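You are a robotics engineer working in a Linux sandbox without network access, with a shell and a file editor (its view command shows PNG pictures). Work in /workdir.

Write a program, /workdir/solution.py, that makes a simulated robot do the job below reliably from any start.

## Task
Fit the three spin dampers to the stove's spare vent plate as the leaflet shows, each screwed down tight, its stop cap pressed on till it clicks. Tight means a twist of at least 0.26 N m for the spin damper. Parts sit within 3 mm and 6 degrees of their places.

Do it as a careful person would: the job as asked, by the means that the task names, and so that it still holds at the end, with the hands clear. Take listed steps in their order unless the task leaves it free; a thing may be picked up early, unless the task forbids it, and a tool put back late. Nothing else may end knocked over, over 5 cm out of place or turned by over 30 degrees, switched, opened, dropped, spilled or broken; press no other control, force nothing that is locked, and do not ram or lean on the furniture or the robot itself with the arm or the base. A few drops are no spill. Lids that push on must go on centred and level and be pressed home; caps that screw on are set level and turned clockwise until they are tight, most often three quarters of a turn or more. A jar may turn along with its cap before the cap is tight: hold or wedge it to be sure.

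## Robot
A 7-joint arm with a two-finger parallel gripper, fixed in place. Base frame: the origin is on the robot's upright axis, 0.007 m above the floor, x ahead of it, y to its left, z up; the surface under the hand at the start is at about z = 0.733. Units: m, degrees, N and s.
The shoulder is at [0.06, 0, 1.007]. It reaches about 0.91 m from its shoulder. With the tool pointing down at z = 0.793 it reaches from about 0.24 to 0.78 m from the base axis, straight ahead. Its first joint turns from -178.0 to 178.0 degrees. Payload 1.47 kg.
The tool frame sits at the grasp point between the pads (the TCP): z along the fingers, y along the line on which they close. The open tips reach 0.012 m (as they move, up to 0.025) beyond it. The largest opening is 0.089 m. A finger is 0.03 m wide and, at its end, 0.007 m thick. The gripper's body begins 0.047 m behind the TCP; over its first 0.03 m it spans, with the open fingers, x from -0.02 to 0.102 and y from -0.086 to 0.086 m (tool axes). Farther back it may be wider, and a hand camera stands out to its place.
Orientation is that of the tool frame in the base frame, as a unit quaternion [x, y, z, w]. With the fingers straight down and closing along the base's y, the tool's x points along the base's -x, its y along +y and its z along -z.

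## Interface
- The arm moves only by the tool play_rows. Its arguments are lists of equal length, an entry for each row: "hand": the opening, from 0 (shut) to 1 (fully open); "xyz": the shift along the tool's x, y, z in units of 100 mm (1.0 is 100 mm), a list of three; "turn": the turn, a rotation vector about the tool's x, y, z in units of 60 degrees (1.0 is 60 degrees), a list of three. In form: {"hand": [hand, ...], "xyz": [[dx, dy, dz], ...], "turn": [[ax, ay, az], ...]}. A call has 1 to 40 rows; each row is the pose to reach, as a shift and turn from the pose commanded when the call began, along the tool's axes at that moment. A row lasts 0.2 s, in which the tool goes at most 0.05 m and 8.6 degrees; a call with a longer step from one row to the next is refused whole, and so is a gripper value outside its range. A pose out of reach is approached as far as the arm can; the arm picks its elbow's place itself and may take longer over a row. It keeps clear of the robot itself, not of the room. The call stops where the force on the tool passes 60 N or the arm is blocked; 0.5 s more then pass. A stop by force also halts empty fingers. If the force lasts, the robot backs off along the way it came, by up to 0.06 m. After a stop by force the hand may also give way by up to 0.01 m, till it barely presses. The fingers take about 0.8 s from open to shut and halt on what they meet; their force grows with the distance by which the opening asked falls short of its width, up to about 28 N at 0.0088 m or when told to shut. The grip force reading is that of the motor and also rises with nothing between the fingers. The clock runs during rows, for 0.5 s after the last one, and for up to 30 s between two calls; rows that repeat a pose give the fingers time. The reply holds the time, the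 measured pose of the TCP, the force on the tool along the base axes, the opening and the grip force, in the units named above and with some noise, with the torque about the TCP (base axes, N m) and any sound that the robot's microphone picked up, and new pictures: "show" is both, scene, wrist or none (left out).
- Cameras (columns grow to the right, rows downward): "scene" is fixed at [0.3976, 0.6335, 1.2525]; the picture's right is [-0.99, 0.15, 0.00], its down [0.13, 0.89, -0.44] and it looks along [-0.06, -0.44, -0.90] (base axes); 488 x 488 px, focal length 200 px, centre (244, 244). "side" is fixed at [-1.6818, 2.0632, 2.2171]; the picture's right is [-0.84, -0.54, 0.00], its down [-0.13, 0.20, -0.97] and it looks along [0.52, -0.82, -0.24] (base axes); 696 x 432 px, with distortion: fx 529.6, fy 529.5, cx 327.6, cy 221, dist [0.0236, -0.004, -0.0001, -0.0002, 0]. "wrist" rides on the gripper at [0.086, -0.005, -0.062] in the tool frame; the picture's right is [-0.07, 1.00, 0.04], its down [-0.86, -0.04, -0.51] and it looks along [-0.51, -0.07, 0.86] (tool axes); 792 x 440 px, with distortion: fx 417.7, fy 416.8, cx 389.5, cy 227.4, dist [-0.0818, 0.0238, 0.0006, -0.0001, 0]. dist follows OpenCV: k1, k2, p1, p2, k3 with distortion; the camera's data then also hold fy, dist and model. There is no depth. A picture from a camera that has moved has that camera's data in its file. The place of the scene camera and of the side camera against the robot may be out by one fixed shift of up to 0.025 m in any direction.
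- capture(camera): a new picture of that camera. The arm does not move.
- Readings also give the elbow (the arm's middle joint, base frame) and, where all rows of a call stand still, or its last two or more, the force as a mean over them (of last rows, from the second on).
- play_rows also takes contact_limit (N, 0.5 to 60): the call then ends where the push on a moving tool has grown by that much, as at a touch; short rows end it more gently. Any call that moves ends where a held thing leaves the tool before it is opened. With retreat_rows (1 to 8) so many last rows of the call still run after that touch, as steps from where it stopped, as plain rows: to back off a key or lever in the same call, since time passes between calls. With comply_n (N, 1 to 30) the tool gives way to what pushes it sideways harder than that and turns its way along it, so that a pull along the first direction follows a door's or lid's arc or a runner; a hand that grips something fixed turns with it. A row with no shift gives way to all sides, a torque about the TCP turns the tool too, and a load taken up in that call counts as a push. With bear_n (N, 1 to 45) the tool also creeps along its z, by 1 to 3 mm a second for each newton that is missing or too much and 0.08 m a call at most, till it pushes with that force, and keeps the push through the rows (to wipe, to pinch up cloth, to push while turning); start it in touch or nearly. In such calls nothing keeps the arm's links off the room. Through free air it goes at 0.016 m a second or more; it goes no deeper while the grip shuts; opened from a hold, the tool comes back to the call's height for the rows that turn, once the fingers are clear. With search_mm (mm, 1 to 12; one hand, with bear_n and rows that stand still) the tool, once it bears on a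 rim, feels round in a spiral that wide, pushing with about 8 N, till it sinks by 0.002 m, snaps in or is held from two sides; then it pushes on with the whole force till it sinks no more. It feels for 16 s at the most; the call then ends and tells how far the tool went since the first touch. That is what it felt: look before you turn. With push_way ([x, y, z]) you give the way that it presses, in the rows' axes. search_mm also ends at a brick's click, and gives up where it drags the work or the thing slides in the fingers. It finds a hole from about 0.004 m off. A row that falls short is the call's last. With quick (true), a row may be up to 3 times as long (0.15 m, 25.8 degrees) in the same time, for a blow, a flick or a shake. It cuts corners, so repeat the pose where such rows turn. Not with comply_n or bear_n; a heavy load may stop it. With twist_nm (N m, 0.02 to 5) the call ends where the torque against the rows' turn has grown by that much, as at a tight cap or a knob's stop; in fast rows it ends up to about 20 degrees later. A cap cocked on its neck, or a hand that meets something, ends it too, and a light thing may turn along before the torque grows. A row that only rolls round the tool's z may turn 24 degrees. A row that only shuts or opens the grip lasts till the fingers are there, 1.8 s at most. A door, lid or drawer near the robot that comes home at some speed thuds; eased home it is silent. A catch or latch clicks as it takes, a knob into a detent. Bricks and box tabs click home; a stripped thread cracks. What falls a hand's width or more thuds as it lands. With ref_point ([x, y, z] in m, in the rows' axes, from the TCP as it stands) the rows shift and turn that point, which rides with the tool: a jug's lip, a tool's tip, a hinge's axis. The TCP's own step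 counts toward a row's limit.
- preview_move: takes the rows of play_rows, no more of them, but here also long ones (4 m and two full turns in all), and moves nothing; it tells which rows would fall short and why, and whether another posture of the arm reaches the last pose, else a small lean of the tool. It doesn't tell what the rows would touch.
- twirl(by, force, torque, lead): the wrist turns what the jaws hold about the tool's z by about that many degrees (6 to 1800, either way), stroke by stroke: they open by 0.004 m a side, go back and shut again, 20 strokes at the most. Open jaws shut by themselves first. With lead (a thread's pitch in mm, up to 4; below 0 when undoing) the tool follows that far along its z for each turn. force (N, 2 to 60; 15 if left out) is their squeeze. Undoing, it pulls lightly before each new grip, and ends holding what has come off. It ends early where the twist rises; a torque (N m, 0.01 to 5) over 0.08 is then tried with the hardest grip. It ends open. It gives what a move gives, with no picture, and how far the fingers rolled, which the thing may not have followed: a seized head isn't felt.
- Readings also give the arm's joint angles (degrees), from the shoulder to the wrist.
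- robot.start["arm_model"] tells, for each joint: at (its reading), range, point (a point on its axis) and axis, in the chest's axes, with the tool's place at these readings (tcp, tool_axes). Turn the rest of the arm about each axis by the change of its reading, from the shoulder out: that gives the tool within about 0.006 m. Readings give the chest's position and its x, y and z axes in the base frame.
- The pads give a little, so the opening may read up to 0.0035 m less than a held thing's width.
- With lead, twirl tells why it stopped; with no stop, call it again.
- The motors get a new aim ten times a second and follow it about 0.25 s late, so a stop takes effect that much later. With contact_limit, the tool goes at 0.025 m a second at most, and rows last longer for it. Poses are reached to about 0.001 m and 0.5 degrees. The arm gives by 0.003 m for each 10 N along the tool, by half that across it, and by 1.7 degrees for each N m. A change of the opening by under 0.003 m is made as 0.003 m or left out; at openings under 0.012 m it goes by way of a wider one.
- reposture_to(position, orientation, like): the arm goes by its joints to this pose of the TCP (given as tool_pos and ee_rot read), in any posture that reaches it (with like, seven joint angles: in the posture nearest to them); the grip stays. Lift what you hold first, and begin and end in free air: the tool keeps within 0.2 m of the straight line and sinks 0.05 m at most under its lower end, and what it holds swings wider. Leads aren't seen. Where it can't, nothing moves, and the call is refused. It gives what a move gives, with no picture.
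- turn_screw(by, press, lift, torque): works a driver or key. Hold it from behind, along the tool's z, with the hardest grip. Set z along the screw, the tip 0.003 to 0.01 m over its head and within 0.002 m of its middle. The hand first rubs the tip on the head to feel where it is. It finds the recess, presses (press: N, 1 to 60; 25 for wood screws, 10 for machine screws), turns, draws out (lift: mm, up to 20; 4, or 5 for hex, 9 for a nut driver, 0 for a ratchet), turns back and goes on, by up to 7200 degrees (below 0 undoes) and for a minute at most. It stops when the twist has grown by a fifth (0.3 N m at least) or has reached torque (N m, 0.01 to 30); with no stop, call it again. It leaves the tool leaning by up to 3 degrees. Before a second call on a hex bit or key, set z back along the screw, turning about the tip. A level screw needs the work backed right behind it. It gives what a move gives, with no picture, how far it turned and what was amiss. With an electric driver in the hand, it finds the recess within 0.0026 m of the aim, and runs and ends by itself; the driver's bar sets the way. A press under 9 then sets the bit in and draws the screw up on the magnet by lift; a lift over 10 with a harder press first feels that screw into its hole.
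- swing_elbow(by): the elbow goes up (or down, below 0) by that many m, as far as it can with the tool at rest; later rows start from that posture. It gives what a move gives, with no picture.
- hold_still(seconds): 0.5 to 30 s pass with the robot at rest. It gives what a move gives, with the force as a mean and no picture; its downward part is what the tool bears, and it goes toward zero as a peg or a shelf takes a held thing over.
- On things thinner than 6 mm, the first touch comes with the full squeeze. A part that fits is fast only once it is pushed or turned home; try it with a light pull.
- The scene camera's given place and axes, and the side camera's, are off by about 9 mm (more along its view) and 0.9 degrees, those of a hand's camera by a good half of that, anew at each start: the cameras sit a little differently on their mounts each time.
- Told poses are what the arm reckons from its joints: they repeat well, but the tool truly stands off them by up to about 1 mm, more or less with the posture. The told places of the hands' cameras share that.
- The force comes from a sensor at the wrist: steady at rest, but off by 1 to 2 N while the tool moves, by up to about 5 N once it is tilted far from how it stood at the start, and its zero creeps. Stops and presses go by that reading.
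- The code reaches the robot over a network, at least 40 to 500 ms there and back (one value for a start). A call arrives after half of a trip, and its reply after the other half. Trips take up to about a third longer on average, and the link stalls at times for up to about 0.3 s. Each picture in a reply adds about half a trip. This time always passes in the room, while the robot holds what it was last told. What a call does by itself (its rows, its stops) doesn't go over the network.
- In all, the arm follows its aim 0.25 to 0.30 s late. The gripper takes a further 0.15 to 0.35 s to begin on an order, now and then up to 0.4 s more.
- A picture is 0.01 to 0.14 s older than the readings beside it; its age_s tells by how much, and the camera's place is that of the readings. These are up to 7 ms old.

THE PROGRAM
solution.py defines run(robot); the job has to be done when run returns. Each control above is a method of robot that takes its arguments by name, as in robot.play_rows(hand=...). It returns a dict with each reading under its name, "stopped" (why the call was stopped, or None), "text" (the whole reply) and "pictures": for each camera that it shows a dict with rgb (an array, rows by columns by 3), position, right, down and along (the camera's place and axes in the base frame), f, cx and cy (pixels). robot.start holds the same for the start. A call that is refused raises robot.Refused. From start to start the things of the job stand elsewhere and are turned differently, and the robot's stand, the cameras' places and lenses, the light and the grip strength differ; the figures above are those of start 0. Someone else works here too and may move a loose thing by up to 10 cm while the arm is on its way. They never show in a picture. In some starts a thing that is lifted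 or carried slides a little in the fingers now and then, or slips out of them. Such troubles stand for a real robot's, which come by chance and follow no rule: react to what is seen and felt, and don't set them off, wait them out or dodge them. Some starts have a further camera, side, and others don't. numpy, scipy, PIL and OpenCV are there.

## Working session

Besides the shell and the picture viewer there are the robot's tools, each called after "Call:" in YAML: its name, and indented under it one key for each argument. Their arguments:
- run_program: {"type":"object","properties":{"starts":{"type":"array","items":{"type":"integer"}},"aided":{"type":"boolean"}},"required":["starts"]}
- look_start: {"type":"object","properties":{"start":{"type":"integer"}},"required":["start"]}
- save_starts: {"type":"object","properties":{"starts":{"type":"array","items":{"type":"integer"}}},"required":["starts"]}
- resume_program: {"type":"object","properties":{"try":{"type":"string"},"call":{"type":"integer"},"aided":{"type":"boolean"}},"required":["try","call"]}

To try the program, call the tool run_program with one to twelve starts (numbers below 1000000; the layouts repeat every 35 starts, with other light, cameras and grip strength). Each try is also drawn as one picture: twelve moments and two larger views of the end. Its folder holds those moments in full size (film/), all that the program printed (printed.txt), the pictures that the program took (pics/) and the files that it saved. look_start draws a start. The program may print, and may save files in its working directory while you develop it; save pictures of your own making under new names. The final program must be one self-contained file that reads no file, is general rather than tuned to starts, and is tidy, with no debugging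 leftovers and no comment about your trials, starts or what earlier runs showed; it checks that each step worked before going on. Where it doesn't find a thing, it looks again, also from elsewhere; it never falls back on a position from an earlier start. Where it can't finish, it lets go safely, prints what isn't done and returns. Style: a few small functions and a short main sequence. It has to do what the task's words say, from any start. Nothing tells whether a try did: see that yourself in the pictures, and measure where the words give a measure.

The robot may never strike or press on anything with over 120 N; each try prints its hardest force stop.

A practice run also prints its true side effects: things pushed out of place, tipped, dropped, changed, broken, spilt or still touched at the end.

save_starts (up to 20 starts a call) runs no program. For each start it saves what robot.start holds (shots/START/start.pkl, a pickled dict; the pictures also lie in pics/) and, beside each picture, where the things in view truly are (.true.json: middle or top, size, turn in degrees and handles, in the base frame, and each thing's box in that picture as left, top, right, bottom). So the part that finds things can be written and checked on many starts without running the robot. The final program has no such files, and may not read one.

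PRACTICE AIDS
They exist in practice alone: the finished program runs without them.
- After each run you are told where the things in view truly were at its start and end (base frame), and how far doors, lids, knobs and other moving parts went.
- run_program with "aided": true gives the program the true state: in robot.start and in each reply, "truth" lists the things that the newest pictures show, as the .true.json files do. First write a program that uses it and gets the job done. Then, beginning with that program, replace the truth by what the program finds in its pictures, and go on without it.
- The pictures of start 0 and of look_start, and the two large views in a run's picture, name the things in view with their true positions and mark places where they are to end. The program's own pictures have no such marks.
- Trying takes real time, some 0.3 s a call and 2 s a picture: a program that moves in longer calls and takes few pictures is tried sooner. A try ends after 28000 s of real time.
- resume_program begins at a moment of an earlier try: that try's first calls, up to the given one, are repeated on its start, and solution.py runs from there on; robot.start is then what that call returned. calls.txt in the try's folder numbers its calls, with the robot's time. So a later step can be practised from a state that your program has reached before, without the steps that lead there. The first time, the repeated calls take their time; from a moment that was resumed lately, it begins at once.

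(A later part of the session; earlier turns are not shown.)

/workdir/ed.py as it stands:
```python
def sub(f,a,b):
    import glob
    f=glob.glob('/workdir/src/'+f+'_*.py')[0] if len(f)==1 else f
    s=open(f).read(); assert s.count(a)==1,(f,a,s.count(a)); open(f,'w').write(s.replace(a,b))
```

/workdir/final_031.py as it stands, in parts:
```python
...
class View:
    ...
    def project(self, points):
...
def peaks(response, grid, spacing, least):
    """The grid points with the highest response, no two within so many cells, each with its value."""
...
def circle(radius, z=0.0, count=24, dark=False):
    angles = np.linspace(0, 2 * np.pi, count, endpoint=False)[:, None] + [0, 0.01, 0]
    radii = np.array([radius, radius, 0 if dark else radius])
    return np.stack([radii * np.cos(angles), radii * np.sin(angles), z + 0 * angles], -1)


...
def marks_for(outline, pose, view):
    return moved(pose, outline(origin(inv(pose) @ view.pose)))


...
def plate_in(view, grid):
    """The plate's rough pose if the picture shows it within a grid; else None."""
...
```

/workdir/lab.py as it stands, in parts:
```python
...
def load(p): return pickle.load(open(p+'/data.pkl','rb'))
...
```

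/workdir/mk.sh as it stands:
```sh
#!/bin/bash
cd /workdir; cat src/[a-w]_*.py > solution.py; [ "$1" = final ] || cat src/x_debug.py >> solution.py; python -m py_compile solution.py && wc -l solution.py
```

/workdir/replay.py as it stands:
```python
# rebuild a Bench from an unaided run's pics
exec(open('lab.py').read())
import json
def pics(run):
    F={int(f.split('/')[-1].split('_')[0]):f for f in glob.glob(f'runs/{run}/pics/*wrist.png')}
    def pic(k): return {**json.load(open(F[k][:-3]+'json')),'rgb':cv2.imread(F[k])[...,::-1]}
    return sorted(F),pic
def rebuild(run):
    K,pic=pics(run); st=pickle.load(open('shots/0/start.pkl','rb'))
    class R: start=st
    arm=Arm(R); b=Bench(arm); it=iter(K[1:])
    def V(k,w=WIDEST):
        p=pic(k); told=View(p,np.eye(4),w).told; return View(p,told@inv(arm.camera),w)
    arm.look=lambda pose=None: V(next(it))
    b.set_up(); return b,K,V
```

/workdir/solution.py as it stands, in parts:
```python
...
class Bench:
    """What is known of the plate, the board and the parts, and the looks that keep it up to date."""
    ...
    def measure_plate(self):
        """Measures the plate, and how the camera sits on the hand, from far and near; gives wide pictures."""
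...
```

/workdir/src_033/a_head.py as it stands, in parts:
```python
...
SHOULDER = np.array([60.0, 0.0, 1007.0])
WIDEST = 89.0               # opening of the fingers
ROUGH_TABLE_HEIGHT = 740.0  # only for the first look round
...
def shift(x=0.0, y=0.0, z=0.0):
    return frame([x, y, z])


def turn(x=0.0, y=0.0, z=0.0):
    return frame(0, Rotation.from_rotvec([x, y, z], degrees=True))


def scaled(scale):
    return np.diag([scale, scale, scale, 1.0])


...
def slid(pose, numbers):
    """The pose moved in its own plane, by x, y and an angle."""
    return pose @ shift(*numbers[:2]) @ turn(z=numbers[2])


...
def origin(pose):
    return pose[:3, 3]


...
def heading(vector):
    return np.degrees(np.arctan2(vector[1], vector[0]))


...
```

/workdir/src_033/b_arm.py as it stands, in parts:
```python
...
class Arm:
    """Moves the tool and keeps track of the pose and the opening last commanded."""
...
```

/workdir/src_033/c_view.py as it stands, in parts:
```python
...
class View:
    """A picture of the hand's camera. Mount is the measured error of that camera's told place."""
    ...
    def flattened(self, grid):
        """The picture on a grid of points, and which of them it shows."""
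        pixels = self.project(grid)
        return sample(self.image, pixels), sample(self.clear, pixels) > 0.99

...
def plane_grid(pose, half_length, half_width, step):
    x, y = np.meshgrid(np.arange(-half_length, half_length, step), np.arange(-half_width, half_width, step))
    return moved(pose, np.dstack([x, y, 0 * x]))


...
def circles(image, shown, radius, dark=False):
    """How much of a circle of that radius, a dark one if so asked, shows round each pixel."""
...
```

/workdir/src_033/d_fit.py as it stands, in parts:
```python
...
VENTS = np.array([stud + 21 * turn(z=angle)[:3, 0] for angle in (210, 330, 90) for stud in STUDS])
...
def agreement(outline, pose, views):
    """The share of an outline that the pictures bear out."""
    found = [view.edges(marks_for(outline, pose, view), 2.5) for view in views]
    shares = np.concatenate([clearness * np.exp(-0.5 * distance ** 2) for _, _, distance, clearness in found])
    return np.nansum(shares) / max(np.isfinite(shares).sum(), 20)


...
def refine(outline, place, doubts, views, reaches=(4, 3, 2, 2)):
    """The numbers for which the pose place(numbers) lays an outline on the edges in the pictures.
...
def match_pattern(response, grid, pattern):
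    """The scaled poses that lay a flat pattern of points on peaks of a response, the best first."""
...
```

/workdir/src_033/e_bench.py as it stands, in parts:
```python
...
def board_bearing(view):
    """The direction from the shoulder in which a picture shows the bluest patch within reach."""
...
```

```bash
cd /workdir && cat > t_1002.py <<'E'
exec(open('replay.py').read())
import sys
K,pic=pics('031_start1002'); st=pickle.load(open('shots/0/start.pkl','rb'))
print(K[:16])
class R: start=st
arm=Arm(R)
def V(k,w=WIDEST):
    p=pic(k); told=View(p,np.eye(4),w).told; return View(p,told@inv(arm.camera),w)
View.mount=np.eye(4)
for k0 in K[:2]:
    bearing=board_bearing(V(k0)); print('bearing',bearing)
for db in (0,0.05,-0.05,0.3,-0.3,1,-1):
    facing = shift(*SHOULDER[:2], ROUGH_TABLE_HEIGHT) @ turn(z=bearing+db)
    view=V(K[2]); grid=plane_grid(facing @ shift(600, 0, 37), 260, 500, 1.5)
    def place(guess, numbers): return slid(guess, numbers) @ scaled(1 + numbers[3])
    guesses = match_pattern(circles(*view.flattened(grid), 7, dark=True), grid, VENTS)[:12]
    plates = [place(guess, refine(vents_outline, partial(place, guess), [9, 9, 5, 0.1], [view])) for guess in guesses]
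    print(db)
    for p in plates[:6]:
        print('  ',origin(p).round(1),round(heading(p[:3,0]),1),round(norm(p[:3,0]),3),round(agreement(vents_outline,p,[view]),2),round(agreement(bare_plate_outline,p,[view]),2))
E
python t_1002.py; ls runs/031_start1002 runs/031_start1002/pics | head -30
```

```text
[0, 1, 3, 6, 8, 11, 15, 17, 20, 24, 27, 30, 33, 35, 37, 40]
bearing 68.71816426346776
bearing 68.85170888022266
0
   [476. 401. 777.] 139.0 1.084 0.7 0.48
   [402.8 459.2 777. ] -45.3 1.089 0.39 0.39
   [332.3 446.6 777. ] 24.6 0.94 0.3 0.24
   [398.5 389.7 777. ] 86.6 0.952 0.33 0.3
   [520.7 392.4 777. ] -41.0 1.085 0.45 0.33
   [575.9 307.1 777. ] -38.3 1.117 0.48 0.41
0.05
   [476. 401. 777.] 139.0 1.084 0.7 0.48
   [402.7 459.1 777. ] -45.2 1.088 0.38 0.4
   [398.1 389.1 777. ] 86.9 0.948 0.34 0.3
   [576.5 306.9 777. ] -38.2 1.121 0.45 0.4
   [332.2 446.6 777. ] 24.7 0.94 0.3 0.24
   [520.7 392.4 777. ] -41.0 1.085 0.45 0.33
-0.05
   [476. 401. 777.] 139.0 1.084 0.7 0.47
   [402.8 459.2 777. ] -45.3 1.088 0.39 0.4
   [520.7 392.4 777. ] -41.0 1.085 0.45 0.33
   [398.8 389.7 777. ] 86.8 0.953 0.34 0.3
   [332.3 446.6 777. ] 24.6 0.94 0.31 0.24
   [381.  349.3 777. ] -163.5 1.021 0.31 0.22
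0.3
   [476. 401. 777.] 139.0 1.085 0.7 0.48
   [402.8 459.2 777. ] -45.3 1.088 0.39 0.4
   [398.7 389.7 777. ] 86.7 0.953 0.34 0.3
   [332.3 446.6 777. ] 24.6 0.94 0.3 0.24
   [520.7 392.4 777. ] -41.0 1.085 0.45 0.33
   [381.2 349.6 777. ] -163.6 1.018 0.31 0.22
-0.3
   [476. 401. 777.] 139.0 1.084 0.7 0.48
   [402.9 459.2 777. ] -45.4 1.088 0.39 0.39
   [332.2 446.7 777. ] 24.7 0.94 0.31 0.24
   [398.8 389.6 777. ] 86.8 0.952 0.34 0.3
   [520.7 392.4 777. ] -41.0 1.085 0.45 0.33
   [308.6 550.5 777. ] 137.4 1.058 0.39 0.32
1
   [476. 401. 777.] 139.0 1.085 0.7 0.48
   [402.9 459.3 777. ] -45.4 1.088 0.39 0.39
   [332.3 446.6 777. ] 24.6 0.94 0.31 0.24
   [520.7 392.4 777. ] -41.0 1.085 0.45 0.33
   [398.6 389.7 777. ] 86.7 0.953 0.34 0.3
   [381.  349.4 777. ] -163.6 1.021 0.31 0.22
-1
   [476. 401. 777.] 139.0 1.085 0.71 0.48
   [402.8 459.2 777. ] -45.3 1.088 0.39 0.4
   [332.  446.2 777. ] 24.9 0.943 0.31 0.24
   [398.7 389.3 777. ] 86.8 0.95 0.34 0.31
   [520.7 392.4 777. ] -41.0 1.085 0.45 0.33
   [381.2 349.5 777. ] -163.5 1.018 0.31 0.22
runs/031_start1002:
calls.txt
film
film.png
pics
printed.txt
solution.py

runs/031_start1002/pics:
000_scene.json
000_scene.png
000_side.json
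000_side.png
000_wrist.json
000_wrist.png
001_wrist.json
001_wrist.png
003_wrist.json
003_wrist.png
006_wrist.json
006_wrist.png
008_wrist.json
008_wrist.png
011_wrist.json
011_wrist.png
015_wrist.json
015_wrist.png
017_wrist.json
017_wrist.png
020_wrist.json
```

```bash
cd /workdir && head -40 runs/031_start1002/calls.txt | cut -c1-150; cat runs/031_start1002/printed.txt; ls runs/031_start1002/pics/*wrist.png | head -40 | xargs -n1 basename | tr '\n' ' '
```

```text
1 0.1 s capture
2 2.8 s reposture_to
3 3.0 s capture
4 6.4 s reposture_to
5 6.5 s capture
6 9.6 s reposture_to
7 9.8 s capture
8 12.9 s reposture_to
9 13.0 s capture
10 18.5 s reposture_to
11 19.6 s play_rows
12 19.7 s capture
13 22.8 s reposture_to
14 22.9 s capture
15 26.0 s reposture_to
16 26.2 s capture
17 27.1 s play_rows
18 28.7 s reposture_to
19 30.0 s play_rows
20 30.1 s capture
21 32.8 s reposture_to
22 33.0 s capture
23 34.1 s play_rows
24 36.7 s reposture_to
25 36.8 s capture
26 38.4 s reposture_to
27 38.5 s capture
28 40.1 s reposture_to
29 40.2 s capture
30 42.5 s reposture_to
31 42.7 s capture
32 44.2 s reposture_to
33 44.3 s capture
34 69.8 s reposture_to
35 71.8 s play_rows
36 72.0 s capture
37 75.1 s reposture_to
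38 75.2 s capture
39 78.3 s reposture_to
40 78.4 s capture
Done: damper 1 is tight at 0.69 N m and its cap has clicked on.
Done: damper 2 is tight at 0.64 N m and its cap has clicked on.
Done: damper 3 is tight at 0.72 N m and its cap has clicked on.
000_wrist.png 001_wrist.png 003_wrist.png 006_wrist.png 008_wrist.png 011_wrist.png 015_wrist.png 017_wrist.png 020_wrist.png 024_wrist.png 027_wrist.png 030_wrist.png 033_wrist.png 035_wrist.png 037_wrist.png 040_wrist.png 044_wrist.png 047_wrist.png 049_wrist.png 057_wrist.png 067_wrist.png 079_wrist.png 081_wrist.png 084_wrist.png 088_wrist.png 091_wrist.png 093_wrist.png 100_wrist.png 110_wrist.png 121_wrist.png 123_wrist.png 125_wrist.png 130_wrist.png 132_wrist.png 134_wrist.png 141_wrist.png 150_wrist.png 160_wrist.png 163_wrist.png 165_wrist.png 
```

View /workdir/runs/031_start1002/pics/003_wrist.png

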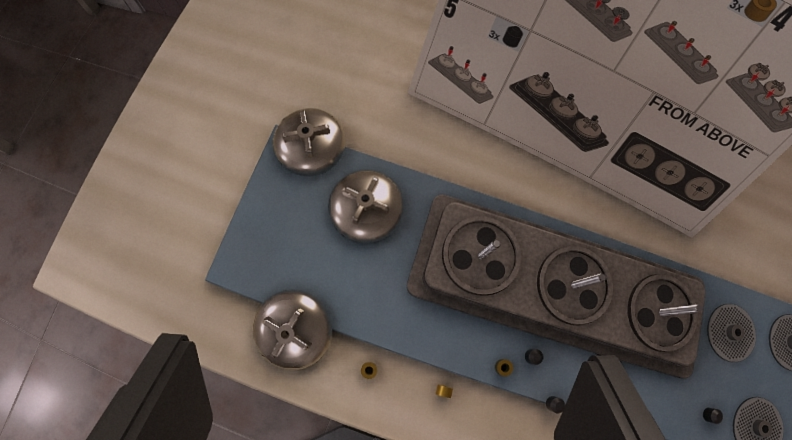

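```bash
cd /workdir && grep -n "0.76" final_031.py; cat >> t_1002.py <<'E'
facing = shift(*SHOULDER[:2], ROUGH_TABLE_HEIGHT) @ turn(z=bearing)
grid=plane_grid(facing @ shift(600, 0, 37), 260, 500, 1.5)
p=plate_in(view,grid)
im=np.ascontiguousarray(pic(K[2])['rgb'][...,::-1])
for u,v in view.project(marks_for(bare_plate_outline,p,view)[:,0]): cv2.circle(im,(int(u),int(v)),1,(0,255,0),-1)
resp=circles(*view.flattened(grid), 7, dark=True)
for q,val in peaks(resp,grid,6,0.05):
    u,v=view.project(q); cv2.circle(im,(int(u),int(v)),2,(0,0,255),-1)
cv2.imwrite('pics/a.png',cv2.resize(im,None,fx=1.6,fy=1.6))
E
python t_1002.py >/dev/null
```

```text
849:        if min(agreement(vents_outline, self.plate, group) for group in (far, near, views)) < 0.76:
```

View /workdir/pics/a.png

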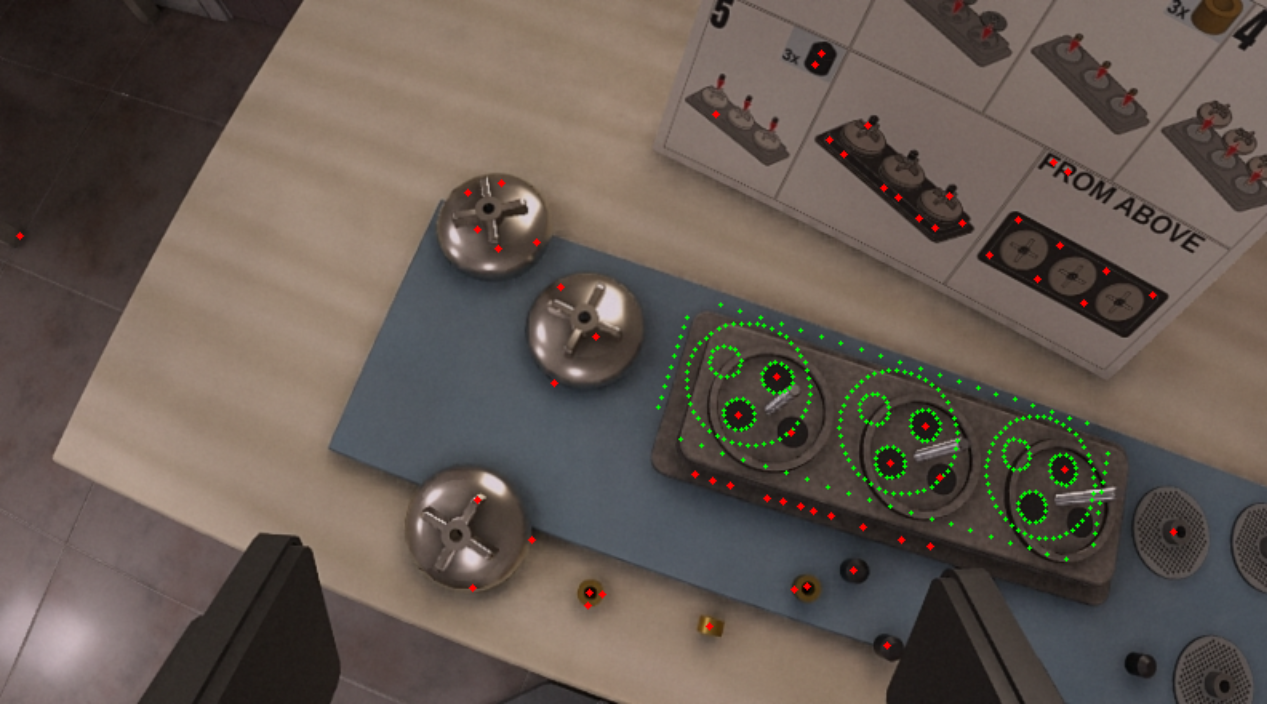

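```bash
cd /workdir && python - <<'E'
from ed import sub
sub('d','''    """The scaled poses that lay a flat pattern of points on peaks of a response, the best first."""''','''    """The scaled poses that lay rows of three points, each with its ends first, on peaks of a response; best first."""''')
sub('d','''            poses.append(shift(*first) @ turn(z=heading(second - first)) @ scaled(scale) @ shift(*-pattern[0]))
''','''            row = shift(*first) @ turn(z=heading(second - first)) @ scaled(scale)
            poses += [row @ shift(*-end) for end in pattern[::3]]
''')
E
./mk.sh final; awk 'length>120' solution.py; cat lab.py | head -20
cat > t_setup.py <<'E'
exec(open('replay.py').read())
import sys,time
st=pickle.load(open('shots/0/start.pkl','rb'))
class R: start=st
for run in sorted(glob.glob('runs/03[12]_*'))[int(sys.argv[1])::2]:
    run=run.split('/')[1]; K,pic=pics(run)
    arm=Arm(R); b=Bench(arm); it=iter(K[1:]); used=[]
    def V(k,w=WIDEST):
        p=pic(k); told=View(p,np.eye(4),w).told; v=View(p,told@inv(arm.camera),w); used.append(v); return v
    arm.look=lambda pose=None: V(next(it))
    t=time.time()
    try:
        views=b.measure_plate(); print(run,len(used),origin(b.plate).round(1),round(agreement(vents_outline,b.plate,views),2),round(agreement(bare_plate_outline,b.plate,views),2),round(time.time()-t,1),flush=True)
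    except Setback as e: print(run,'FAIL',e,flush=True)
E
(python t_setup.py 0 > /tmp/s0.txt & python t_setup.py 1 > /tmp/s1.txt; wait); sort /tmp/s0.txt /tmp/s1.txt
```

```text
1482 solution.py
import pickle,time,glob,os
exec(''.join(open(f).read() for f in sorted(glob.glob('src/[a-w]_*.py'))))
np.set_printoptions(suppress=True,precision=1,linewidth=200)
SETS=sorted(glob.glob('runs/01[34]_start*'),key=lambda p:int(p.split('start')[1]))
KIND={k.name:k for k in (SCREEN,COLLAR,DAMPER,CAP)}
def load(p): return pickle.load(open(p+'/data.pkl','rb'))
def view(l): return View({**l['pic'],'rgb':cv2.imdecode(l['pic']['rgb'],1)},l['tool'],l['width'])
def save(im,n='a.png'): cv2.imwrite('pics/'+n,np.ascontiguousarray(np.clip(im,0,255).astype(np.uint8)[...,::-1]))
def tile(ims,n):
    ims=list(ims)
    while len(ims)%n: ims.append(ims[0]*0)
    return np.vstack([np.hstack(ims[i:i+n]) for i in range(0,len(ims),n)])
def crop(v,point,mm,marks=None,size=200,text=''):
    c=v.project(point); k=size/(mm*v.lens['f']/norm(origin(v.pose)-point))
    im=cv2.warpAffine((255*(v.image/255)**.7).astype(np.uint8),np.c_[np.eye(2)*k,size/2-c*k],(size,size),flags=cv2.INTER_CUBIC)
    if marks is not None:
        for u in (v.project(marks[:,0])-c)*k+size/2: cv2.circle(im,tuple(map(int,np.round(u*4))),4,(255,0,0),-1,cv2.LINE_AA,2)
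    cv2.putText(im,text,(2,12),0,.4,(255,255,0),1); return im
def S(s): return np.diag([s,s,s,1])
def thing(T,n): return [t for t in T if t['name']==n]
031_start1000 15 [570.8 455.7 775.1] 0.95 0.92 2.4
031_start1001 15 [456.8 456.  774.5] 0.93 0.91 2.5
031_start1002 15 [481.  377.5 785.1] 0.93 0.87 3.0
031_start1003 15 [380.7 431.  771.5] 0.95 0.91 3.0
031_start1004 15 [546.  381.8 771.9] 0.94 0.91 1.7
031_start1005 15 [404.6 525.9 778.4] 0.95 0.91 2.3
031_start1006 15 [625.3 -76.4 769.6] 0.92 0.88 1.9
031_start1007 15 [557.3 414.9 773.7] 0.95 0.91 2.0
031_start1008 15 [478.1 345.3 770.4] 0.94 0.88 2.0
031_start1009 15 [439.9 556.5 786.3] 0.94 0.89 2.1
031_start1010 15 [388.1 509.6 775.8] 0.95 0.89 2.1
031_start1011 15 [443.  479.8 767.1] 0.95 0.88 1.9
032_start1012 15 [576.4 358.4 774.3] 0.88 0.82 2.6
032_start1013 15 [450.2 385.  788. ] 0.95 0.91 2.0
032_start1014 15 [423.6 368.1 775.7] 0.95 0.89 2.0
032_start1015 15 [598.2 335.7 769.8] 0.95 0.86 2.5
032_start1016 15 [484.3 387.2 772.3] 0.93 0.82 1.8
032_start1017 15 [516.1 440.5 778. ] 0.95 0.92 2.2
032_start1018 15 [411.7 545.5 768.8] 0.96 0.83 2.4
032_start1019 15 [380.9 485.8 783. ] 0.95 0.91 2.0
032_start1020 15 [481.2 457.4 786.2] 0.96 0.86 2.4
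032_start1021 15 [549.4 401.3 775.5] 0.92 0.81 2.1
032_start1022 15 [597.1 413.5 787.2] 0.96 0.9 2.2
032_start1023 15 [471.6 476.6 779.8] 0.92 0.86 2.0
```

```bash
cd /workdir && cp solution.py final_033.py && rm -rf src_033 && cp -r src src_033
```

```text
(no output)
```

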